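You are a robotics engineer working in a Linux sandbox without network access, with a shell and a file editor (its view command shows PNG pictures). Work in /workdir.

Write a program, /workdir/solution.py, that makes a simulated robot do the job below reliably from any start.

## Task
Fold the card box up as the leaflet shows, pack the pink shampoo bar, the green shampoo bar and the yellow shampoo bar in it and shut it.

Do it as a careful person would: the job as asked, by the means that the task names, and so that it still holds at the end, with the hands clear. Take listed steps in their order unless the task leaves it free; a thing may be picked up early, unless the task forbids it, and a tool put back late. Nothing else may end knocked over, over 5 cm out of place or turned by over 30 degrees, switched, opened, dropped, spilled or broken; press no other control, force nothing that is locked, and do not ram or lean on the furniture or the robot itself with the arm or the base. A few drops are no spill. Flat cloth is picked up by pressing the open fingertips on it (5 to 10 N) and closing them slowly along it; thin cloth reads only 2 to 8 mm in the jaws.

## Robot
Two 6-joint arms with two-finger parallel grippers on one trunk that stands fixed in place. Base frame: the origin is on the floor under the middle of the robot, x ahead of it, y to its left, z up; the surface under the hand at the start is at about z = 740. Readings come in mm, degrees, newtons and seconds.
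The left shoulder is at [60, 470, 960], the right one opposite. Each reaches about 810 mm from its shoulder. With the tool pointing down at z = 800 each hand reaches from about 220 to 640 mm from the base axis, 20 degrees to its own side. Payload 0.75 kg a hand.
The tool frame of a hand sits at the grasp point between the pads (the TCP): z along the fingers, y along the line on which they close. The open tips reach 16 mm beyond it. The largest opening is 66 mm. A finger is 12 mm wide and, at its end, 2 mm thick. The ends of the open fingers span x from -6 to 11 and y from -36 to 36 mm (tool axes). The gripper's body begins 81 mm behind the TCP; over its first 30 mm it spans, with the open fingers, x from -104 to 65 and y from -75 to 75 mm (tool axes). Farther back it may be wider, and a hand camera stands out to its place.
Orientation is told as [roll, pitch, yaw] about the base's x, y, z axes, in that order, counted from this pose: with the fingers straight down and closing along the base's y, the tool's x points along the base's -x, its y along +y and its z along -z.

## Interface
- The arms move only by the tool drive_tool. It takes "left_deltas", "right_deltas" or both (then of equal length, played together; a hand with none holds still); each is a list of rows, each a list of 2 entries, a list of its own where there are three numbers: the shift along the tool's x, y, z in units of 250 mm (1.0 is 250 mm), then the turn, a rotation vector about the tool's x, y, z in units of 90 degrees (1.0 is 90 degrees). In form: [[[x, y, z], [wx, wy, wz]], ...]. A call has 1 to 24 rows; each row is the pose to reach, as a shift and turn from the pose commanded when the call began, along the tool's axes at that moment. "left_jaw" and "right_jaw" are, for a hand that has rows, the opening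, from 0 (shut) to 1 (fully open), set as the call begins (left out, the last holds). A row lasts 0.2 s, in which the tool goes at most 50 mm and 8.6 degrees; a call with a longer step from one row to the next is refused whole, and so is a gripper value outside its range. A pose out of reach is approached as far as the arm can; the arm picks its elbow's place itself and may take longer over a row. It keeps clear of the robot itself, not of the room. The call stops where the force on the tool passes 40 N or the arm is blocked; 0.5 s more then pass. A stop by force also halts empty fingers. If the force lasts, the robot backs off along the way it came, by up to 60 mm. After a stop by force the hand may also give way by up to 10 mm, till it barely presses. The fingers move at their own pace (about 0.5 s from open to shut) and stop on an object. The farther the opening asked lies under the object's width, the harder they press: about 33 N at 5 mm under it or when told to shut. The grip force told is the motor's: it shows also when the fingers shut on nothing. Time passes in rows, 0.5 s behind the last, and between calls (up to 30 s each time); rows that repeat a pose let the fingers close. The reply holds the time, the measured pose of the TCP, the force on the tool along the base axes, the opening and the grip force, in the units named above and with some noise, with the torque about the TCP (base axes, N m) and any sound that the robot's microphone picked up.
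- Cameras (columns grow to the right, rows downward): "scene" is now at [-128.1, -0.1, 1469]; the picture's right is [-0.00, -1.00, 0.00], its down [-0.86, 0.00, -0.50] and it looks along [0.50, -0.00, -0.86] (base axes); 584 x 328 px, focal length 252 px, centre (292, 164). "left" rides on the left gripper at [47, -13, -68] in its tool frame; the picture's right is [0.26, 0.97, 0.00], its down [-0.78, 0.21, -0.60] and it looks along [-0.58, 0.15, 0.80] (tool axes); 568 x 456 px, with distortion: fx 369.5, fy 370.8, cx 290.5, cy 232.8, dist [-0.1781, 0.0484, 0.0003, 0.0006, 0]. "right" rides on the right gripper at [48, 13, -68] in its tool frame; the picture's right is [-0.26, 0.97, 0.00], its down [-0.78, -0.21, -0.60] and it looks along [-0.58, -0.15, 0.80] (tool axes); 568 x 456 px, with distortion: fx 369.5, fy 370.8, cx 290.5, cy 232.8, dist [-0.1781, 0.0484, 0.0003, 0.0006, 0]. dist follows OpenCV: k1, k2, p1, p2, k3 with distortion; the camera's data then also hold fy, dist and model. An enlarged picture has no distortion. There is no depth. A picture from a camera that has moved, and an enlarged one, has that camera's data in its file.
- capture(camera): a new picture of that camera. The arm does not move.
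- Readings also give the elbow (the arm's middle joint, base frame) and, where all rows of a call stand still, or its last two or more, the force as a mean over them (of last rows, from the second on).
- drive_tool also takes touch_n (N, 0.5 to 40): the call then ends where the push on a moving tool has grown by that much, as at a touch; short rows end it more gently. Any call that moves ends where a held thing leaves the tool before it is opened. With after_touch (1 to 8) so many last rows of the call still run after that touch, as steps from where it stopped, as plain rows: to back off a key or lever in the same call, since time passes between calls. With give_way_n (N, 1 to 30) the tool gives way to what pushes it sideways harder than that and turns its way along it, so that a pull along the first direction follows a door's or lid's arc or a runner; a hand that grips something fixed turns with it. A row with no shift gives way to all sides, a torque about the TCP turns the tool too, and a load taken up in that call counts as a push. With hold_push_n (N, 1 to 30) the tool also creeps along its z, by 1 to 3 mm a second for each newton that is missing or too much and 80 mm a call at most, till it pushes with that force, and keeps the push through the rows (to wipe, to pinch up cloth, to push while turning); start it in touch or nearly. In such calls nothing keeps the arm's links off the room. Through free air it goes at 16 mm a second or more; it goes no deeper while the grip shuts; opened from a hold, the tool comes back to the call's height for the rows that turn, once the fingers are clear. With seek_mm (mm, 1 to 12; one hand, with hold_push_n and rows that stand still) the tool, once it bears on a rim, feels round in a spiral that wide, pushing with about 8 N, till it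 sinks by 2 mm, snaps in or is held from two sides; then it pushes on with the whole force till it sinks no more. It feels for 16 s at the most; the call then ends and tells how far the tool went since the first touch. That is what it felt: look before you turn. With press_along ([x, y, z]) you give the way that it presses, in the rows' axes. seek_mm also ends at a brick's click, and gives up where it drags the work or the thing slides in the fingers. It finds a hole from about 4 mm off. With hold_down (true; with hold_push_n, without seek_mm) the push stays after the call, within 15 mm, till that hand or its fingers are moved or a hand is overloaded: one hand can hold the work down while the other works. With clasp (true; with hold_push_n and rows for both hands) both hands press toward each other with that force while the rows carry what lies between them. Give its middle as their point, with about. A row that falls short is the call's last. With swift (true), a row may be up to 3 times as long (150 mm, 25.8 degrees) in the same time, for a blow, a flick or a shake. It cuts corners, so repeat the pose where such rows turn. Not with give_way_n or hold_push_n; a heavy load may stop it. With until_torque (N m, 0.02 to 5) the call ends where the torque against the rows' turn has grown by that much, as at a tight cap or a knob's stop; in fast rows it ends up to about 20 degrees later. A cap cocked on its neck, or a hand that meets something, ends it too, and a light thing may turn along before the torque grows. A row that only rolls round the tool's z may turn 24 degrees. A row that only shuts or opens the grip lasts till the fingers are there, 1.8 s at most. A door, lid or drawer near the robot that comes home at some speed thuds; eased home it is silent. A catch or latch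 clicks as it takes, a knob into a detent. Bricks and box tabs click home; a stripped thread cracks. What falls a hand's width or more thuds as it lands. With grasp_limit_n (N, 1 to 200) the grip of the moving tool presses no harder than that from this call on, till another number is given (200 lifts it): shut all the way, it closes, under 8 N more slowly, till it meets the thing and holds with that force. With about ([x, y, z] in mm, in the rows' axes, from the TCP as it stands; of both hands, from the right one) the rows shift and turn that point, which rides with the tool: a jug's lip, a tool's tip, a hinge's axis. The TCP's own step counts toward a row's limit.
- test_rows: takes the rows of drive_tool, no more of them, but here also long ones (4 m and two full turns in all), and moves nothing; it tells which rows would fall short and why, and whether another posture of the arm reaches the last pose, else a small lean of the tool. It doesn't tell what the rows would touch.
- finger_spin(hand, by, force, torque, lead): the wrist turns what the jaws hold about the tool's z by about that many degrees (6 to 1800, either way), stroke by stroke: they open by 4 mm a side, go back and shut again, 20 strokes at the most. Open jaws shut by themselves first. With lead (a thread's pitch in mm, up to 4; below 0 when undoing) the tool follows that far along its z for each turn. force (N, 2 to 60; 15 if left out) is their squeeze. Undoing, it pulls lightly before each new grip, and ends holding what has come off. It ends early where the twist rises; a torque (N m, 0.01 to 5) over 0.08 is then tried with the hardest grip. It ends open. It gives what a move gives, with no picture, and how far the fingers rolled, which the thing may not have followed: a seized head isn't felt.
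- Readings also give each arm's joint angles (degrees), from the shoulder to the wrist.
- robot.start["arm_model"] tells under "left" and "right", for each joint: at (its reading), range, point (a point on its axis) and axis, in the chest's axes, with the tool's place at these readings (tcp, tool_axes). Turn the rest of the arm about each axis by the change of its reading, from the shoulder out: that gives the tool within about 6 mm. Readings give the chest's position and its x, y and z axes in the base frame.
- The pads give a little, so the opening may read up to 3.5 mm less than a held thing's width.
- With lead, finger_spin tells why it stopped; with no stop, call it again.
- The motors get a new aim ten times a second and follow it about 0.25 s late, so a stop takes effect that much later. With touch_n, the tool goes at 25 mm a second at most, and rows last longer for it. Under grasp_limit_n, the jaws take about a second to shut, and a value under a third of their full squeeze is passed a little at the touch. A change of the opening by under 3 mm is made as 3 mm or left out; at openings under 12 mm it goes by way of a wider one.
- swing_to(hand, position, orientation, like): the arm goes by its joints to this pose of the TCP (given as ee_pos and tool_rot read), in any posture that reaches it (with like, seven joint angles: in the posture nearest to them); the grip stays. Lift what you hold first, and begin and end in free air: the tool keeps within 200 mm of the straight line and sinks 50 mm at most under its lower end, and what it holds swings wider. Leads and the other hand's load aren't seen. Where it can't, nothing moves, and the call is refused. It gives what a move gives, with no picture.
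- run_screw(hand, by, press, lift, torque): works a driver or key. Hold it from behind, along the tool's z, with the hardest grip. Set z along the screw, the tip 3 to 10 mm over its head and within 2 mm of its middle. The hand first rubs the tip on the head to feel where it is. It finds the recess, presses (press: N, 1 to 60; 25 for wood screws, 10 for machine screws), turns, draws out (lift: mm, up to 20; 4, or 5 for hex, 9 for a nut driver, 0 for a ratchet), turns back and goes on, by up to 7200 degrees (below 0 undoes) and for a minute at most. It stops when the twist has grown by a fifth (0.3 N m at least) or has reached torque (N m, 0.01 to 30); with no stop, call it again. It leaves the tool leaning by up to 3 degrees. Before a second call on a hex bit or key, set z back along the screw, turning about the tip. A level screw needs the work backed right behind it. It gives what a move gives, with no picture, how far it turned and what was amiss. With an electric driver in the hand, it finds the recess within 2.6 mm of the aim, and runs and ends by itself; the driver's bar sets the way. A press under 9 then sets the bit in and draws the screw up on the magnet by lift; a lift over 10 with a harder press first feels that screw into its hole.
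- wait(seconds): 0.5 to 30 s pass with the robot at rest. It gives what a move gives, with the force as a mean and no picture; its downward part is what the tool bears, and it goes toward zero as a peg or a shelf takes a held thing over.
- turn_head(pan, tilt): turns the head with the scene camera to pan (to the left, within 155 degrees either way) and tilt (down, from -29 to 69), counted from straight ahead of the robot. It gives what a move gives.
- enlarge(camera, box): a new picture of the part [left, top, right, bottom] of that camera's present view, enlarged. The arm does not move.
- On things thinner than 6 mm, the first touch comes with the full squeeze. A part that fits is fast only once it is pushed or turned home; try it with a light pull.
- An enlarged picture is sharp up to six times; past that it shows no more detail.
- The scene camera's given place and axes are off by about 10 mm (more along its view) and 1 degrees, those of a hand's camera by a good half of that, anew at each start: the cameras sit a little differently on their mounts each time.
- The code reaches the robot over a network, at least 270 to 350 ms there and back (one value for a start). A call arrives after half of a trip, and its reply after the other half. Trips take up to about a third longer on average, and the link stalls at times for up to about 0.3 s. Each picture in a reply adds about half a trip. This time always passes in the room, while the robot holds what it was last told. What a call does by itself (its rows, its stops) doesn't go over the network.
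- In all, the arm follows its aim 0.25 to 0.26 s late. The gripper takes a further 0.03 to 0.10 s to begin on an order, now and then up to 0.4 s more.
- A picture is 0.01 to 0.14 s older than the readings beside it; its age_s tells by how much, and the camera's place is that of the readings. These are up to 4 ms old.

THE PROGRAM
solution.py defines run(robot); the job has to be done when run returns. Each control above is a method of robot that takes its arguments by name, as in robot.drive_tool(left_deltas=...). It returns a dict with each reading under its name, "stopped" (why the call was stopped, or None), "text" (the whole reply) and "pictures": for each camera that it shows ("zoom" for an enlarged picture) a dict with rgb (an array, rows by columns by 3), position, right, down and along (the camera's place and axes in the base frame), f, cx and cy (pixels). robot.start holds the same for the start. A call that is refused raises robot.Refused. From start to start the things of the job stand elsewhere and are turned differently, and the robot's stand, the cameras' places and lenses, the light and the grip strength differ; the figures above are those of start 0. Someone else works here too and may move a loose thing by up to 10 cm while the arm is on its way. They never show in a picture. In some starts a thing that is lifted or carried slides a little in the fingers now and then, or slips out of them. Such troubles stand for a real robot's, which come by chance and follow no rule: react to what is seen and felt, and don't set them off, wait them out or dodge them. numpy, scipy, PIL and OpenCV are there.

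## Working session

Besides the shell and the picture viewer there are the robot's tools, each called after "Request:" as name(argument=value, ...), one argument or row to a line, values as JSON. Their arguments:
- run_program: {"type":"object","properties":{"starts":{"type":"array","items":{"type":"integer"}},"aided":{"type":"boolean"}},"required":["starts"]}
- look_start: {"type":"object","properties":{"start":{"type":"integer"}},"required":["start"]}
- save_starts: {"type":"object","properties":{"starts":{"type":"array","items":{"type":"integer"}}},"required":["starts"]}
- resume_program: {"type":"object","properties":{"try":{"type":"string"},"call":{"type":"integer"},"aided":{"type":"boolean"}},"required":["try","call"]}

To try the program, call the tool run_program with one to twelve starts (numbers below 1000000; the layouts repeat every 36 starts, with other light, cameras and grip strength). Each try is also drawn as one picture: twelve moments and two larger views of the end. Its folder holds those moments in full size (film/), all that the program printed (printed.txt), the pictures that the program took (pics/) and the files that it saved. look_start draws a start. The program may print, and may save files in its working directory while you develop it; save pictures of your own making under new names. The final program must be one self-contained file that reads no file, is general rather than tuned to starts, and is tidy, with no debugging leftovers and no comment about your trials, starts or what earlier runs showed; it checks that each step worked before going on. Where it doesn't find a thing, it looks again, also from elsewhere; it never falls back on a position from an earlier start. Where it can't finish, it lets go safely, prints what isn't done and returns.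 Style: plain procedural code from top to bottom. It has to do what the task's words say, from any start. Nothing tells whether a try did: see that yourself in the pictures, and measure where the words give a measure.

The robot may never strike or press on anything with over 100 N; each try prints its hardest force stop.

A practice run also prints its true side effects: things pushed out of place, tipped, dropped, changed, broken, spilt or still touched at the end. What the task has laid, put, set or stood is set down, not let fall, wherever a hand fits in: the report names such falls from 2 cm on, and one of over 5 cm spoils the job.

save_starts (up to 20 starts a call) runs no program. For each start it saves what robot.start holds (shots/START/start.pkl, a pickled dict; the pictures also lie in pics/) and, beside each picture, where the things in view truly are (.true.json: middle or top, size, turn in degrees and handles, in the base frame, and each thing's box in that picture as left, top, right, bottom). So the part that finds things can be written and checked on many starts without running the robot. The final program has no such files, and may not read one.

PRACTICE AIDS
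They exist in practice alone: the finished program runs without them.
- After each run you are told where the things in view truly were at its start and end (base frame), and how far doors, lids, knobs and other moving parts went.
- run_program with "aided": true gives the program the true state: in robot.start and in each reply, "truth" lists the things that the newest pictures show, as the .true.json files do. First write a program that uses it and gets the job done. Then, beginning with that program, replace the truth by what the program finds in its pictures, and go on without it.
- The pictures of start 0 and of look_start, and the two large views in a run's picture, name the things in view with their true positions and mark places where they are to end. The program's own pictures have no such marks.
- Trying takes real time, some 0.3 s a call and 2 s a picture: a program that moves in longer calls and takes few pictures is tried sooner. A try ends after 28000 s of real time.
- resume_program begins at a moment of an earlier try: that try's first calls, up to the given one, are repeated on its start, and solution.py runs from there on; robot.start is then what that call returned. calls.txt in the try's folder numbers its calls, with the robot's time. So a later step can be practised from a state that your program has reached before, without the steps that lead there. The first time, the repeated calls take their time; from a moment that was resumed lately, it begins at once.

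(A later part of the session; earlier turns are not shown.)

Request:
resume_program(
  try="055_start8",
  call=120,
  aided=true,
)

```text
start 8: the program ran to its end; ended at 398 s after 41 calls; force stops 0; side effects: none; picture: runs/057_start8/film.png
truly, at the start (base frame, mm): card box middle [400.0, 9.0, 741.0], turned 172.0 degrees; shampoo bar middle [300.0, 353.0, 759.0], turned -102.0 degrees; card box inside top [400.0, 7.0, 743.0], turned 172.0 degrees; shampoo bar middle [386.0, 325.0, 759.0], turned -116.0 degrees; shampoo bar middle [471.0, 297.0, 759.0], turned -105.0 degrees; card box right side middle [282.0, 26.0, 741.0], turned to 0.0 degrees (shut 90.0, open 0.0); card box right back ear middle [269.0, -66.0, 741.0], turned to 0.0 degrees (shut 90.0, open 0.0); card box right front ear middle [297.0, 122.0, 741.0], turned to -0.0 degrees (shut 90.0, open 0.0); drying board middle [386.0, 325.0, 744.0], turned -108.0 degrees; card box back wall middle [387.0, -84.0, 741.0], turned to -0.0 degrees (shut 90.0, open 0.0); card box front wall middle [414.0, 102.0, 741.0], turned to -0.0 degrees (shut 90.0, open 0.0); card box right lid wing middle [265.0, -159.0, 741.0], turned to 0.0 degrees (shut 90.0, open 0.0); card box wall top middle [418.0, 128.0, 741.0], turned to -0.0 degrees (shut 90.0, open 0.0); card box inner wall middle [422.0, 153.0, 741.0], turned to 0.0 degrees (shut 90.0, open 0.0); card box lid middle [374.0, -172.0, 741.0], turned to 0.0 degrees (shut 90.0, open 0.0); card box left side middle [518.0, -8.0, 741.0], turned to 0.0 degrees (shut 90.0, open 0.0)
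truly, at the end (base frame, mm): card box middle [347.0, -96.0, 741.0], turned 174.0 degrees; shampoo bar middle [300.0, 353.0, 759.0], turned -102.0 degrees; card box inside top [347.0, -98.0, 743.0], turned 174.0 degrees; shampoo bar middle [386.0, 325.0, 759.0], turned -116.0 degrees; shampoo bar middle [471.0, 297.0, 759.0], turned -105.0 degrees; card box left back ear middle [420.0, -177.0, 771.0], turned to 80.4 degrees (shut 90.0, open 0.0); card box back wall middle [338.0, -190.0, 742.0], turned to 0.0 degrees (shut 90.0, open 0.0); card box left side middle [451.0, -107.0, 763.0], turned to 70.8 degrees (shut 90.0, open 0.0); card box right back ear middle [261.0, -161.0, 770.0], turned to 78.3 degrees (shut 90.0, open 0.0); card box left front ear middle [431.0, -31.0, 772.0], turned to 79.8 degrees (shut 90.0, open 0.0); card box front wall middle [356.0, -11.0, 759.0], turned to 50.8 degrees (shut 90.0, open 0.0); card box right side middle [245.0, -86.0, 763.0], turned to 73.7 degrees (shut 90.0, open 0.0); card box inner wall middle [358.0, 13.0, 803.0], turned to 1.3 degrees (shut 90.0, open 0.0); card box wall top middle [357.0, 4.0, 780.0], turned to 17.0 degrees (shut 90.0, open 0.0); card box right front ear middle [279.0, -16.0, 771.0], turned to 81.0 degrees (shut 90.0, open 0.0); card box lid middle [329.0, -279.0, 742.0], turned to -0.0 degrees (shut 90.0, open 0.0)
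truly, parts that move: card box right side turns from 90 (shut) to 0 (open) degrees: 0 at the start, 0 to 90 on the way, 73.7 at the end; card box right back ear turns from 90 (shut) to 0 (open) degrees: 0 at the start, -8.8 to 150.6 on the way, 78.3 at the end; card box right front ear turns from 90 (shut) to 0 (open) degrees: -0 at the start, -8.4 to 153.7 on the way, 81 at the end; card box back wall turns from 90 (shut) to 0 (open) degrees: -0 at the start, -0.6 to 0.4 on the way, 0 at the end; card box front wall turns from 90 (shut) to 0 (open) degrees: -0 at the start, -2.9 to 99.4 on the way, 50.8 at the end; card box right lid wing turns from 90 (shut) to 0 (open) degrees: 0 at the start, 0 to 0 on the way, 0 at the end; card box wall top turns from 90 (shut) to 0 (open) degrees: -0 at the start, -0.2 to 29.4 on the way, 17 at the end; card box inner wall turns from 90 (shut) to 0 (open) degrees: 0 at the start, -1.4 to 14.5 on the way, 1.3 at the end
 350 -92 174 t0 | sides 83 83 | f.ears 79 80 | b.ears 80 78 | front 39 11 1 | lid 0 -0 nan nan nan
down   w45.8 f0 [ 65.5  65.6 104.3  41.3 -32.1] F10 350 -92 174  [29.9, 20.7, 7.2, 79.1, 79.5, 82.9]
48     w45.4 f0 [-30.3  76.7   7.9  52.2 -32.7] F13 350 -92 174  [78.6, 21.4, 1.1, 87.1, 87.1, 80.8]
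90     w44.9 f0 [-44.   70.6  -6.8  45.4 -34.2] F27 350 -92 174  [99.4, 15.7, 0.5, 132.2, 146.1, 71.7]
w40 6 3 w40.6 f2 [-29.9  31.8   7.5  16.1 -22.8] F3 350 -93 174  [66.5, 11.6, -0.8, 80.1, 81.7, 70.5]
w40 0 8 w41.1 f3 [-33.7  33.3   4.1  17.1 -23.2] F-5 350 -93 174  [77.9, 11.6, -0.8, 84.8, 85.6, 70.5]
w40 0 10 w41.2 f3 [-36.2  34.1   1.6  17.6 -23.5] F-6 350 -93 174  [85.8, 11.6, -0.7, 88.0, 88.2, 70.5]
w35 0 10 w33.9 f5 [-33.9  31.7  -1.2  22.8 -15.1] F-1 349 -93 174  [92.6, 11.0, -1.4, 96.8, 98.6, 70.6]
w29 0 9 w30.0 f4 [-31.9  26.8  -2.2  22.9  -7.5] F2 349 -93 174  [94.3, 11.0, -1.4, 102.7, 106.4, 70.7]
w22 1 7 w22.9 f3 [-25.7  23.2  -2.8  23.   -0.5] F4 350 -94 174  [94.4, 11.0, -1.4, 102.7, 105.7, 70.7]
w22 4 5 w22.6 f2 [-24.   21.   -1.4  20.9  -0.1] F7 350 -94 174  [91.7, 11.1, -1.4, 94.2, 94.6, 70.7]
w15 5 3 w15.1 f1 [-13.4  10.8   1.6  11.9   4.4] F3 350 -94 174  [85.7, 11.3, -1.3, 88.0, 88.2, 70.7]
w9 2 4 w1.9 f33 [-3.9 11.7 -2.  11.9  6.2] F0 350 -94 174  [94.6, 11.0, -1.4, 103.6, 106.2, 70.8]
['truth', 'stopped', 'text', 't', 'left_ee_pos', 'left_tool_rot', 'left_contact_force', 'left_wrist_torque', 'left_width', 'left_finger_force', 'left_joint angles', 'left_elbow', 'right_ee_pos', 'right_tool_rot', 'right_contact_force', 'right_wrist_torque', 'right_width', 'right_finger_force', 'right_joint angles', 'right_elbow', "left joints allow a turn about the tool's z of", 'chest position', 'chest axes', 'head pan, tilt', 'pictures', 'arm_model', 'taken', "right joints allow a turn about the tool's z of", 'left_mean force', 'right_mean force'] t: 388.4
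left_ee_pos: [332.7, -20.4, 766.0]
left_tool_rot: [7.4, -0.5, -8.4]
left_contact_force: [-6
open   w22.1 f1 [-15.6  13.5   6.3  16.    6.5] F2 350 -94 174  [81.2, 11.3, -1.3, 86.2, 86.6, 70.8]
open   w50.2 f0 [-34.3  12.1  15.6  17.4   6.1] F2 350 -94 174  [69.4, 18.8, 1.5, 81.5, 82.5, 70.8]
free   w50.2 f0 [-32.7  87.7  16.8  79.1  -9.8] F-2 350 -94 174  [68.7, 17.8, 1.3, 81.2, 82.2, 70.8]
rolled   350 -94 174 t0 | sides 71 74 | f.ears 81 82 | b.ears 80 78 | front 69 18 1 | lid 0 -0 nan nan nan
free     347 -96 174 t0 | sides 71 74 | f.ears 80 81 | b.ears 80 78 | front 51 17 1 | lid 0 -0 nan nan nan
```

```bash
cd /workdir && ls dev && wc -l dev/*.py
```

```text
c0.py
e1.py
e10.py
e11.py
e12.py
e13.py
e14.py
e15.py
e16.py
e17.py
e18.py
e19.py
e2.py
e20.py
e21.py
e22.py
e23.py
e24.py
e3.py
e4.py
e5.py
e6.py
e7.py
e8.py
e9.py
flat.py
kin.py
lib0.py
lib1.py
lib2.py
lib3.py
p.py
q.py
r.py
vis.py
    3 dev/c0.py
   17 dev/e1.py
   17 dev/e10.py
   32 dev/e11.py
   15 dev/e12.py
   15 dev/e13.py
   13 dev/e14.py
   20 dev/e15.py
   10 dev/e16.py
   12 dev/e17.py
   12 dev/e18.py
   27 dev/e19.py
   23 dev/e2.py
    9 dev/e20.py
    6 dev/e21.py
   13 dev/e22.py
   15 dev/e23.py
   10 dev/e24.py
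   24 dev/e3.py
   19 dev/e4.py
   22 dev/e5.py
   25 dev/e6.py
   32 dev/e7.py
   23 dev/e8.py
   58 dev/e9.py
  101 dev/flat.py
   24 dev/kin.py
   31 dev/lib0.py
   85 dev/lib1.py
  148 dev/lib2.py
  209 dev/lib3.py
   53 dev/p.py
   72 dev/q.py
   60 dev/r.py
   16 dev/vis.py
 1271 total
```

```bash
cd /workdir && cat dev/lib3.py
```

```text
import numpy as np, json, warnings, pickle
from scipy.spatial.transform import Rotation as Rot
warnings.simplefilter('ignore')
np.set_printoptions(precision=1,suppress=True,linewidth=200)
R0=np.diag([-1.,1.,-1.])
A=lambda *v: np.array(v,float)
UP=A(0,0,1)
def rpy2R(r): return Rot.from_euler('xyz',r,degrees=True).as_matrix()@R0
def R2rpy(R): return Rot.from_matrix(R@R0).as_euler('xyz',degrees=True)
def rv(v): return Rot.from_rotvec(np.radians(v)).as_matrix()
def logR(R): return np.degrees(Rot.from_matrix(R).as_rotvec())
def unit(v): v=np.asarray(v,float); return v/np.linalg.norm(v)
def frame(z,y):
    z=unit(z); y=np.asarray(y,float); y=unit(y-z*(y@z)); return np.column_stack([np.cross(y,z),y,z])
def _rot(a,t):
    K=np.array([[0,-a[2],a[1]],[a[2],0,-a[0]],[-a[1],a[0],0.]]); return np.eye(3)+np.sin(t)*K+(1-np.cos(t))*K@K
def fk(h,q):
    s=1 if h=='left' else -1
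    ax=[[0,0,-s],[0,1,0],[0,1,0],[-s,0,0],[0,1,0],[-s,0,0]]
    off=[[60,470*s,960],[0,0,0],[59.55,0,300],[0,0,0],[300,0,0],[0,0,0]]
    R=np.eye(3); p=np.zeros(3); P=[];Z=[]
    for i in range(6):
        p=p+R@off[i]; P.append(p); Z.append(R@ax[i])
        R=R@_rot(ax[i],np.radians(q[i]-(90 if i==2 else 0)))
    return p+R[:,0]*199.7,R@np.array([[0,0,1.],[0,1,0],[-1,0,0]]),np.array(P),np.array(Z)
def ik(h,p,R,q):
    q=np.array(q,float)
    for _ in range(25):
        a,Ra,P,Z=fk(h,q); e=np.r_[p-a,200*np.radians(logR(R@Ra.T))]
        if np.abs(e).max()<0.02: break
        J=np.vstack([np.cross(Z,a-P).T,200*Z.T]); q+=np.degrees(np.linalg.solve(J.T@J+25*np.eye(6),J.T@e))
    return q
FRIC=A(.22,.75,.55,.25,.22,.3)
def sag(h,q):
    p,R,P,Z=fk(h,q); lev=lambda x,j:(np.cross(x-P[j],-UP)@Z[j])/1000*9.81
    hand=p-R[:,2]*110-R[:,0]*15
    return A(0,.16*(lev(P[2],1)*.9+lev(P[4],1)*.45+lev(hand,1)*.65),.2*(lev(P[4],2)*.45+lev(hand,2)*.65),.9*.65*lev(hand,3),.08*.65*lev(hand,4),0)
class G: pass
g=G()
H=('left','right')
CAL={8:{'left':A(-.25,-.19,.03,1.55,-.25,1.71),'right':A(-1.7,-1.3,1.45,4.25,-.17,1.8)}}
def init(robot,cal=None):
    g.dq=CAL[cal] if cal is not None else {h:np.zeros(6) for h in H}
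    g.robot=robot; g.T={}; g.log=[]; upd(robot.start)
    g.C={h:read(h) for h in H}; g.W={h:pose(h) for h in H}; g.q={h:qm(h) for h in H}; g.s={h:np.zeros(6) for h in H}; g.b={h:np.zeros(6) for h in H}
def upd(r):
    g.r={**getattr(g,'r',{}),'truth':None,**r}
    for t in r.get('truth') or []: g.T[t['name'].replace('card box ','')]=t
    return r
def read(h): return np.array(g.r[h+'_ee_pos'],float), rpy2R(g.r[h+'_tool_rot'])
def qm(h): return ik(h,*read(h),np.delete(g.r[h+'_joint angles'],2))+g.dq[h]
DP={'left':A(0,0,-.4),'right':A(0,0,2.8)}
def pose(h):
    p,R=fk(h,qm(h))[:2]; return p-DP[h],R
def swing(h,p,R,**k):
    p=np.array(p,float); c=p+A(0,0,7)
    upd(g.robot.swing_to(hand=h,position=[float(x) for x in c],orientation=[float(x) for x in R2rpy(R)],**k)); g.C[h]=(c,R)
    g.W[h]=pose(h); g.q[h]=qm(h); g.s[h]=np.zeros(6); g.b[h]=np.zeros(6)
    return go(h,p,R)
def show(h,tag=''):
    r=g.r; p,R=pose(h)
    print(tag,h[0],'t',r['t'],'p',p.round(1),'e',(p-g.W[h][0]).round(1),logR(R@g.W[h][1].T).round(1),'F',np.round(r[h+'_contact_force']),'w',r[h+'_width'],(r['stopped'] or '')[:80])
def interp(a,b,step,astep):
    w=logR(b[1]@a[1].T); n=int(np.ceil(max(np.linalg.norm(b[0]-a[0])/step,np.linalg.norm(w)/astep,1e-6)))
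    return [(a[0]+(b[0]-a[0])*k/n,rv(w*k/n)@a[1]) for k in range(1,n+1)]
KP=A(80,200,240,55,110,20)
def ff(h,q,F):
    p,R,P,Z=fk(h,q); return np.degrees(np.cross(Z,(p+16*R[:,2]-P)/1000)@F/KP)
class Stop(Exception): pass
def path(P,step=30,astep=6,jaw={},hold=0,force={},still=False,**kw):
    rows={}
    for h,W in P.items():
        c=g.W[h]; rows[h]=[]; q=g.q[h]; s=g.s[h]; last=g.C[h]
        for w in W:
            f=w[2] if len(w)>2 else force.get(h); w=(np.array(w[0],float),w[1])
            for x in interp(c,w,step,astep):
                q2=solve(h,x[0]+DP[h],x[1]); assert margin(q2)>0,('reach',h,x[0],q2)
                if q2[4]<12 or abs(q2[3]-q[3])>60: q2=ik(h,x[0]+DP[h],x[1],q)
                s=s*.5 if still else np.clip(s+(q2-q)/0.25,-1,1); q=q2
                cm=fk(h,q-g.dq[h]-sag(h,q)+FRIC*s+g.b[h]+(ff(h,q,f) if f is not None else 0))[:2]
                for y in interp(last,cm,48,8.4): rows[h].append((y,x,q,s))
                last=cm
            c=w
    n=max(len(r) for r in rows.values())+hold
    for h in rows: rows[h]+=[rows[h][-1]]*(n-len(rows[h]))
    for i in range(0,n,24):
        a={}
        for h in rows:
            p,R=g.C[h]
            a[h+'_deltas']=[[(R.T@(y[0][0]-p)/250).tolist(),(logR(R.T@y[0][1])/90).tolist()] for y in rows[h][i:i+24]]
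            if h in jaw: a[h+'_jaw']=float(np.clip(jaw[h]/66,0,1))
        r=upd(g.robot.drive_tool(**a,**kw))
        if any('out of reach' in k for k in r): g.r['stopped']='short '+str([(h,pose(h)[0].round(),rows[h][i:i+24][-1][1][0].round()) for h in rows])
        for h in rows: g.C[h],g.W[h],g.q[h],g.s[h]=rows[h][i:i+24][-1]
        g.log.append(dict(C=dict(g.C),W=dict(g.W),force=force,r={k:v for k,v in g.r.items() if k not in('text','pictures')}))
        if g.r['stopped']:
            print('STOP',g.r['stopped'])
            for h in rows: g.C[h]=read(h); g.W[h]=pose(h); g.q[h]=qm(h); g.s[h]=np.zeros(6)
            raise Stop
    return g.r
def go(h,p,R=None,jaw=None,**kw):
    return path({h:[(p,g.W[h][1] if R is None else R)]},jaw={} if jaw is None else {h:jaw},**kw)
def by(h,d,**kw): return go(h,g.W[h][0]+d,**kw)
def grip(h,w,n=3,**kw): return path({h:[g.W[h]]},jaw={h:w},hold=n-1,**kw)
def trim(h):
    g.b[h]=g.b[h]+0.8*(g.q[h]-qm(h)); return go(h,*g.W[h])
def land(h,step=4,mx=60,press=0):
    "down until the tool lags; returns z read at contact"
    e0=pose(h)[0][2]-g.W[h][0][2]
    for k in range(int(mx/step)):
        by(h,A(0,0,-step)); e=pose(h)[0][2]-g.W[h][0][2]
        if k==0: e0=min(max(e0,e),2)
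        if e-e0>2.5: break
    z=pose(h)[0][2]; p=g.W[h][0].copy(); p[2]=z-e0-press; go(h,p); return z
def cap(c): return upd(g.robot.capture(camera=c))
def zoom(X,half=260):
    p=g.scene; d=np.array(X,float)-p['position']; z=d@p['along']; u=p['f']*(d@p['right'])/z+p['cx']; v=p['f']*(d@p['down'])/z+p['cy']; w=p['f']*half/z
    return upd(g.robot.enlarge(camera='scene',box=[int(u-w),int(v-w*.56),int(u+w),int(v+w*.56)]))
def head(pan,tilt):
    upd(g.robot.turn_head(pan=pan,tilt=tilt)); g.scene=cap('scene')['pictures']['scene']
def ang(tag=''):
    T={t['name'].replace('card box ',''):t for t in g.r.get('truth') or []}
    b=T.get('card box',{})
    print(tag,'   box',b.get('centre'),b.get('yaw'),b.get('tilt'),{n:t['now'] for n,t in T.items() if abs(t.get('now',0))>0.4})
def B(u,v,z):
    b=g.T['card box']; return A(b['centre'][0],b['centre'][1],740+z)+rv([0,0,b['yaw']])@A(u,v,0)
def D(u,v,z): return rv([0,0,g.T['card box']['yaw']])@A(u,v,z)
def lean(d,t,ysign=1):
    "tool pointing down and along horizontal d by t deg; y (times ysign) in that plane, pointing up/ahead"
    d=unit(d); t=np.radians(t)
    return frame(d*np.sin(t)-UP*np.cos(t),ysign*(d*np.cos(t)+UP*np.sin(t)))
def log(tag):
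    g.log.append(dict(tag=tag,C=dict(g.C),W=dict(g.W),r={k:v for k,v in g.r.items() if k not in('text',)}))
def dump(): pickle.dump(g.log,open('log.pkl','wb'))
QLO=A(-175,-104,2,-175,-105,-175); QHI=A(175,70,178,175,126,175)
def solve(h,p,R):
    "closed form, wrist bent down; None if out of reach"
    s=1 if h=='left' else -1
    w=np.asarray(p,float)-R[:,2]*199.7-A(60,470*s,960); r=np.hypot(w[0],w[1]); d=np.hypot(r,w[2]); a=np.hypot(59.55,300)
    if d>a+300-0.5 or d<60: return None
    q1=-s*np.degrees(np.arctan2(w[1],w[0]))
    up=np.degrees(np.arctan2(w[2],r)+np.arccos((a*a+d*d-9e4)/(2*a*d))); dn=np.degrees(np.arctan2(w[2],r)-np.arccos((9e4+d*d-a*a)/(600*d)))
    q2=90-up-11.227; q3=90-dn-q2
    M=(_rot([0,0,-s],np.radians(q1))@_rot([0,1,0],np.radians(-dn))).T@R@np.array([[0,0,-1.],[0,1,0],[1,0,0]])
    e=Rot.from_matrix(M).as_euler('XYX',degrees=True)
    return A(q1,q2,q3,-s*e[0],e[1],-s*e[2])
def margin(q): return -99 if q is None else min((q-QLO).min(),(QHI-q).min())
def travel(h,p,R,**kw):
    p=np.array(p,float)
    q1=solve(h,p+DP[h],R); assert margin(q1)>0,('travel',h,p,q1)
    q0=g.q[h]; n=int(np.abs(q1-q0).max()/3)+1
    W=[fk(h,q0+(q1-q0)*k/n)[:2] for k in range(n+1)]
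    zmin=min(W[0][0][2],W[-1][0][2])
    W=[(A(a[0],a[1],max(a[2],zmin))-DP[h],b) for a,b in W]
    K=[W[0]]
    for i in range(1,n+1):
        if i==n or np.linalg.norm(W[i+1][0]-K[-1][0])>38 or np.linalg.norm(logR(W[i+1][1]@K[-1][1].T))>7.2: K.append(W[i])
    return path({h:K[1:]},step=40,astep=7.5,**kw)
CAMP={'left':np.array([47.,-13,-68]),'right':np.array([48.,13,-68])}
def _camR(s):
    M=np.array([[s*0.26,0.97,0],[-0.78,s*0.21,-0.60],[-0.58,s*0.15,0.80]]).T
    u,_,v=np.linalg.svd(M); return u@v
CAMR={'left':_camR(1),'right':_camR(-1)}

def Bx(u,v,z): return g.bp+g.bR@A(u,v,z)
def Dx(u,v,z): return g.bR@A(u,v,z)
def setbox(x,y,yaw): g.bp=A(x,y,740); g.bR=rv([0,0,yaw])
def inbox(p): return g.bR.T@(p-g.bp)
def tip(h,side=0,P=None,w=None):
    p,R=P or pose(h); w=g.r[h+'_width'] if w is None else w
    return p+R@A(0,side*w/2,16)
def tcp(t,R,side=0,w=0): return t-R@A(0,side*w/2,16)
def watch(h,X,d,dist=190):
    "point the hand camera at X from direction d (unit, from X to camera)"
    best=None; al=-unit(d)
    for a in range(0,360,15):
        Rc=frame(al,rv(al*a)@np.cross(al,A(.3,.2,1))); R=Rc@CAMR[h].T; p=X-al*dist-R@CAMP[h]; q=solve(h,p,R)
        if margin(q)<6 or q[4]<10 or (R[:,0]*A(0,0,1)).sum()>0.6 or (p+16*R[:,2])[2]<765: continue
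        sc=Rc[2,1]+abs(q[3])/400
        if best is None or sc<best[0]: best=(sc,p,R)
    travel(h,best[1]+A(0,0,60),best[2]); go(h,best[1])

def sync(h):
    p,R=read(h); p=p+A(0,0,15)
    upd(g.robot.swing_to(hand=h,position=[float(x) for x in p],orientation=[float(x) for x in R2rpy(R)])); g.C[h]=(p,R)
    g.W[h]=pose(h); g.q[h]=qm(h); g.s[h]=np.zeros(6); g.b[h]=np.zeros(6)

def rebox():
    b=g.T['card box']; setbox(b['centre'][0],b['centre'][1],b['yaw'])
def st(tag,h,*names):
    b=g.T['card box']
    print(tag,'w%.1f f%.0f'%(g.r[h+'_width'],g.r[h+'_finger_force']),inbox(tip(h,1)),inbox(tip(h,-1)),'F',np.round(g.r[h+'_contact_force']),b['centre'],b['yaw'],b['tilt'],[g.T[n]['now'] for n in names])
def sc(t): return np.sin(np.radians(t)),np.cos(np.radians(t))
def pick(h,p,R,x=None):
    "R or R turned half round its z, whichever is nearer the middle of the last joint"
    c=[R,R@np.diag([-1.,-1,1])]; return min(c,key=lambda R:abs(solve(h,p,R)[5]) if x is None else -R[:,0]@x)

SH={'left':A(60,470,0),'right':A(60,-470,0)}
def out(h,p): return unit((p-SH[h])*A(1,1,0))
def hold(h,p,N=15,t=45,az=0):
    for t in range(t,0,-2):
        R=lean(rv([0,0,az])@out(h,p),t); q=solve(h,tcp(p,R),R)
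        if q is not None and q[4]>15 and abs(q[3])<80: break
    R=pick(h,tcp(p,R),R)
    travel(h,tcp(p+UP*60,R),R,jaw={h:0}); go(h,tcp(p+UP*6,R)); go(h,tcp(p,R),force={h:-UP*N},hold=1)
def leave(h,up=70): go(h,pose(h)[0]+UP*up)
def drag(h,at,to,N=7):
    p=Bx(*at,3); hold(h,p,N,15); R=g.W[h][1]; d=A(*to,740)-g.bp
    go(h,tcp(p+d,R),force={h:-UP*N+unit(d)*N*.7},step=15,hold=1); st('dragged',h); leave(h); rebox()
```

```bash
cd /workdir && cat dev/q.py dev/r.py
```

```text
def now(n): return next((t['now'] for t in g.r.get('truth') or [] if t['name']=='card box '+n),np.nan)
def width(h): return g.r[h+'_width']
def squeeze(h): return g.r[h+'_finger_force']
class Crease:
    def __init__(s,h,o,n,names=(),z=0,x=None):
        s.h=h; s.o=Bx(*o,z); s.n=Dx(*n,0); R=pick(h,s.o+UP*30,frame(-UP,s.n),x); s.s=1 if R[:,1]@s.n>0 else -1; s.names=names; s.on=(o,n)
    def R(s,t): return frame(s.n*sc(t)[0]-UP*sc(t)[1],s.s*s.n)
    def X(s,x,z): return s.o+s.n*x+UP*z
    def inner(s,x,z,t,w): return tcp(s.X(x,z),s.R(t),-s.s,w),s.R(t)
    def outer(s,x,z,t,w): return tcp(s.X(x,z),s.R(t),s.s,w),s.R(t)
    def state(s,o=None):
        o=s.o if o is None else o
        R=pose(s.h)[1]; a=tip(s.h,-s.s)-o; b=tip(s.h,s.s)-o
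        return np.round([a@s.n,a[2],b@s.n,b[2],np.degrees(np.arctan2(R[:,2]@s.n,-R[2,2]))],1)
    def rep(s,tag):
        b=g.T['card box']
        print('%-6s w%.1f f%.0f'%(tag,width(s.h),squeeze(s.h)),s.state(),'F%.0f'%g.r[s.h+'_contact_force'][2],'%.0f %.0f %.0f'%(*b['centre'][:2],b['yaw']),b['tilt'] or '',[now(n) for n in s.names])
def edge(L,th): return L*sc(th)[1]+1.5*sc(th)[0]
def depth(L,d,th,t): return L*sc(th-t)[0]-d*sc(t)[0]-1.5*sc(t)[1]
def span(L,d,th,t): return edge(L,th-t)+d*sc(t)[1]-1.5*sc(t)[0]-.105*max(0,depth(L,d,th,t))
def follow(L,d,s,t): return t+np.degrees(np.arcsin(min(1,(s+d*sc(t)[0]+1.5*sc(t)[1])/L)))
def angle(L,d,w,t):
    return min(np.arange(t+3,t+84,.5),key=lambda th:abs(span(L,d,th,t)-w))
def press(h,P,N,n=None,**kw):
    p,R=P
    path({h:[(p+UP*1.5,R)]+[(p,R,-UP*f) for f in np.linspace(0,N,6)[1:]]},hold=1,still=True,**kw)
def feel(c,L,d,N):
    h=c.h; F={h:-UP*N}
    travel(h,*c.inner(-d,70,2,66),jaw={h:66},grasp_limit_n=200); go(h,*c.inner(-d,9,2,66))
    press(h,c.inner(-d,3,2,66),N); b=c.state(); c.rep('inner'); c.z=b[1]
    go(h,*c.outer(66-d,c.z-2.5,-4.5,66),force=F,hold=1,astep=2.5); a=c.state(); c.rep('outer')
    c.t0=np.degrees(np.arcsin((a[3]-b[1])/66))+.35; t=c.t0
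    for k in range(3):
        go(h,*c.inner(-d,c.z,t,66),force=F,hold=1,astep=1.5); e=c.state(); c.rep('both')
        if e[3]-a[3]>-.1 and e[3]-a[3]<.9 and e[1]-b[1]<.3: break
        t+=c.t0-np.degrees(np.arcsin((e[3]-e[1])/66))
    c.t0=t
def fold(c,L,wend=4,N=19,top=42,dmax=31,lat=3,th=0,rounds=None,lim=9,yl=8,first=27,stay=0):
    h=c.h; d=min(dmax,61-L); feel(c,L,d,N); z=c.z; t0=c.t0
    def F(N,lat=0): return {h:-UP*N-c.n*lat}
    for k in range(rounds or 6):
        if k:
            d=min(dmax,62-edge(L,th)); t0=1; w=min(66,span(L,d,th,t0)+4)
            path({h:[c.inner(-dl+5,z+5,t,66),c.inner(-dl+7,z+6,t0,66)]},astep=7)
            go(h,*c.inner(-d,z+5,t0,w),jaw=w,hold=1)
            press(h,c.inner(-d,z,t0,w),N); c.rep('land')
        go(h,*c.inner(-d,z,t0,span(L,d,th,t0)),jaw=0,hold=6,force=F(N,lat*.5),grasp_limit_n=lim,still=True); c.rep('close%d'%k)
        w0=width(h); a=c.state(); d=w0-span(L,0,th,t0); c.o=c.o+c.n*(a[0]+d)
        s=max(1,depth(L,d,th,t0)); t=top if th>5 else first
        def wid(t): return span(L,d,min(t+62,follow(L,d,s,t)),t)-t*.05
        ex=follow(L,d,s,t); w1=wid(t)
        path({h:[c.inner(-d,z,x,wid(x)) for x in np.linspace(t0,t,15)[1:]]},jaw={h:w1-7},force=F(N,lat),hold=1); c.rep('top')
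        w=width(h)
        print('   d %.1f th %.0f exp %.0f w1 %.1f'%(d,th,ex,w1))
        done=False
        if k>=2 and (ex-t>55 or w<w1-6) and not rounds:
            while w>wend+1:
                w=max(wend,w-6); go(h,*c.inner(-d,z,t,w+1),jaw=max(0,w-2),force=F(N-2,lat+2),grasp_limit_n=22,hold=1,still=True); c.rep('w%d'%w)
                if width(h)>w+4: break
            done=width(h)<22
            for _ in range(stay if done else 0): upd(g.robot.wait(seconds=15)); c.rep('stay')
        th=.6*(ex-(3 if th<5 else 5))-yl
        t=release(c,d,t); dl=d
        if done: break
    path({h:[c.inner(-d,30,t,66),c.inner(-d+8,70,0,66)]}); c.rep('free')
def release(c,d,t):
    h=c.h; w0=min(66,width(h)+4); n=int(np.ceil((65.5-w0)/12))
    go(h,*c.inner(-d,c.z,t,w0),jaw=w0,force={h:-UP*9},still=True)
    for i in range(1,n+1):
        w=w0+(66-w0)*i/n; go(h,*c.inner(-d,c.z,t,w),jaw=w,force={h:-UP*9},still=True)
    c.rep('open'); c.o=c.o+c.n*(c.state()[0]+d)
    return t
def allang(tag):
    b=g.T['card box']; f=lambda *n:' '.join('%.0f'%now(x) for x in n)
    print('%-8s'%tag,'%.0f %.0f %.0f t%s'%(*b['centre'][:2],b['yaw'],b['tilt']),'| sides',f('left side','right side'),'| f.ears',f('left front ear','right front ear'),'| b.ears',f('left back ear','right back ear'),'| front',f('front wall','wall top','inner wall'),'| lid',f('back wall','lid','lid flap','left lid wing','right lid wing'))
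def holder(h,p,N=14,t=30,x=None):
    for t in range(t,0,-2):
        R=lean(out(h,p),t); q=solve(h,tcp(p,R),R)
        if q is not None and q[4]>15 and abs(q[3])<80: break
    R=pick(h,tcp(p,R),R,x); print('holder',t,R[:,0],solve(h,tcp(p,R),R))
    travel(h,tcp(p+UP*75,R),R,jaw={h:0},grasp_limit_n=200); go(h,tcp(p+UP*8,R)); press(h,(tcp(p,R),R),N)
def earpose(h,sg,e,rho=40,ths=89,top=155):
    a=Dx(sg*sc(ths)[1],0,sc(ths)[0]); d0=Dx(0,e,0); n0=Dx(-sg*sc(ths)[0],0,sc(ths)[1]); o=Bx(sg*96.5,e*68.2,1.5)
    C=[]
    for s in (1,-1):
        def P(f,z=24,s=s):
            d=d0*sc(f)[1]+n0*sc(f)[0]; R=frame(-a,np.cross(-a,s*d)); return tcp(o+a*z+d*rho,R),R
        Q=[solve(h,*P(f)) for f in np.linspace(0,top,16)]
        if min(margin(q) for q in Q)>0 and np.abs(np.diff(Q,axis=0)).max()<40: C.append((min(12,min(margin(q) for q in Q))+s*.1,P))
    return max(C,key=lambda c:c[0])[1]
def ear(h,sg,e,top=150,back=88):
    nm=('left' if sg<0 else 'right')+(' front ear' if e<0 else ' back ear')
    P=earpose(h,sg,e)
    def rep(t): b=g.T['card box']; print('  ',t,'w%.1f f%.0f'%(width(h),squeeze(h)),now(nm),now(nm.split()[0]+' side'),b['centre'],b['yaw'],(pose(h)[0]-g.W[h][0]).round(1))
    f0=g.T[nm]['now']; travel(h,*P(f0,68),jaw={h:30},grasp_limit_n=200); go(h,*P(f0))
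    grip(h,0,4)
    path({h:[P(f) for f in np.linspace(f0,top,24)[1:]]},astep=8); rep('top')
    path({h:[P(f) for f in np.linspace(top,back,9)[1:]]},astep=8)
    grip(h,20,2); go(h,*P(back,75)); rep('free')
def holdv(h,p,R,N=14):
    travel(h,tcp(p+UP*70,R),R,jaw={h:0},grasp_limit_n=200); go(h,tcp(p+UP*8,R)); press(h,(tcp(p,R),R),N)
FN=['front wall','wall top','inner wall','left front ear','right front ear','left side']
def scoop(h,u=15):
    c=Crease(h,(u,-71.5),(0,-1),FN,x=Dx(1,0,0)); t=-42; w=30
    def arc(th,r=78): s,k=sc(th); return c.outer(r*k,1.5+r*s,t,w)+((UP*k-c.n*s)*3,)
    travel(h,*c.outer(104,70,t,w),jaw={h:w},grasp_limit_n=200); go(h,*c.outer(104,5,t,w)); c.rep('down')
    go(h,*c.outer(82,5,t,w)); c.rep('in')
    path({h:[arc(x) for x in range(10,101,10)]},hold=1); c.rep('up')
    path({h:[c.outer(30,72,t,w),c.outer(75,70,t,w),c.outer(90,100,t,w)]}); c.rep('free')
def roll(h,u=25):
    c=Crease(h,(u,-71.5),(0,-1),FN,x=Dx(1,0,0)); w=46; t=-32
    def P(th,ps,F,r=31):
        s,k=sc(th); a,b=sc(th+ps); return c.inner(45.1*k+r*b+2*a,1.5+45.1*s+r*a-2*b,t,w)+((UP*b-c.n*a)*F,)
    travel(h,*c.inner(70,85,t,w),jaw={h:w},grasp_limit_n=200); go(h,*c.inner(62,62,t,w)); c.rep('down')
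    path({h:[P(55,18,0),P(70,24,1),P(82,28,2),P(92,32,4),P(92,48,6)]},hold=1); c.rep('48')
    path({h:[P(92,62,6),P(92,76,6),P(92,90,6)]},hold=1); c.rep('90')
    fz=6; f=3
    for w,z,t in ((40,27,-24),(35,24,-15),(29,21,-7),(22,19,0),(15,17,4),(9,16,6)):
        for k in range(3):
            go(h,*c.outer(1,z,t,w),jaw=w if w>9 else 0,hold=1 if w>9 else 3,astep=4,force={h:-c.n*f-UP*fz}); c.rep('w%d %.0f %.0f'%(w,fz,f))
            a=c.state(); e=a[3]-z; fz=np.clip(fz+e*.6,0,18); f=np.clip(f+(a[2]-.5)*.7,0,10)
            if e<3 and a[2]<4: break
    print(list(g.r),g.r['text'][:100])
    go(h,*c.outer(6,16,6,22),jaw=22,hold=1); c.rep('open')
    go(h,*c.outer(15,16,6,50),jaw=50,hold=1); c.rep('open')
    go(h,*c.outer(15,80,-10,50)); c.rep('free')
def slide(h,to,N=7):
    R=g.W[h][1]
    for k in range(2):
        rebox(); d=A(*to,740)-g.bp; p=tip(h)*A(1,1,0)+UP*743+d*1.1
        go(h,tcp(p,R),force={h:-UP*N+unit(d)*N*.7},step=15,hold=1); allang('slid')
    p=tip(h)*A(1,1,0)+UP*743; go(h,tcp(p,R),force={h:-UP*16},still=True,hold=1); rebox()
```

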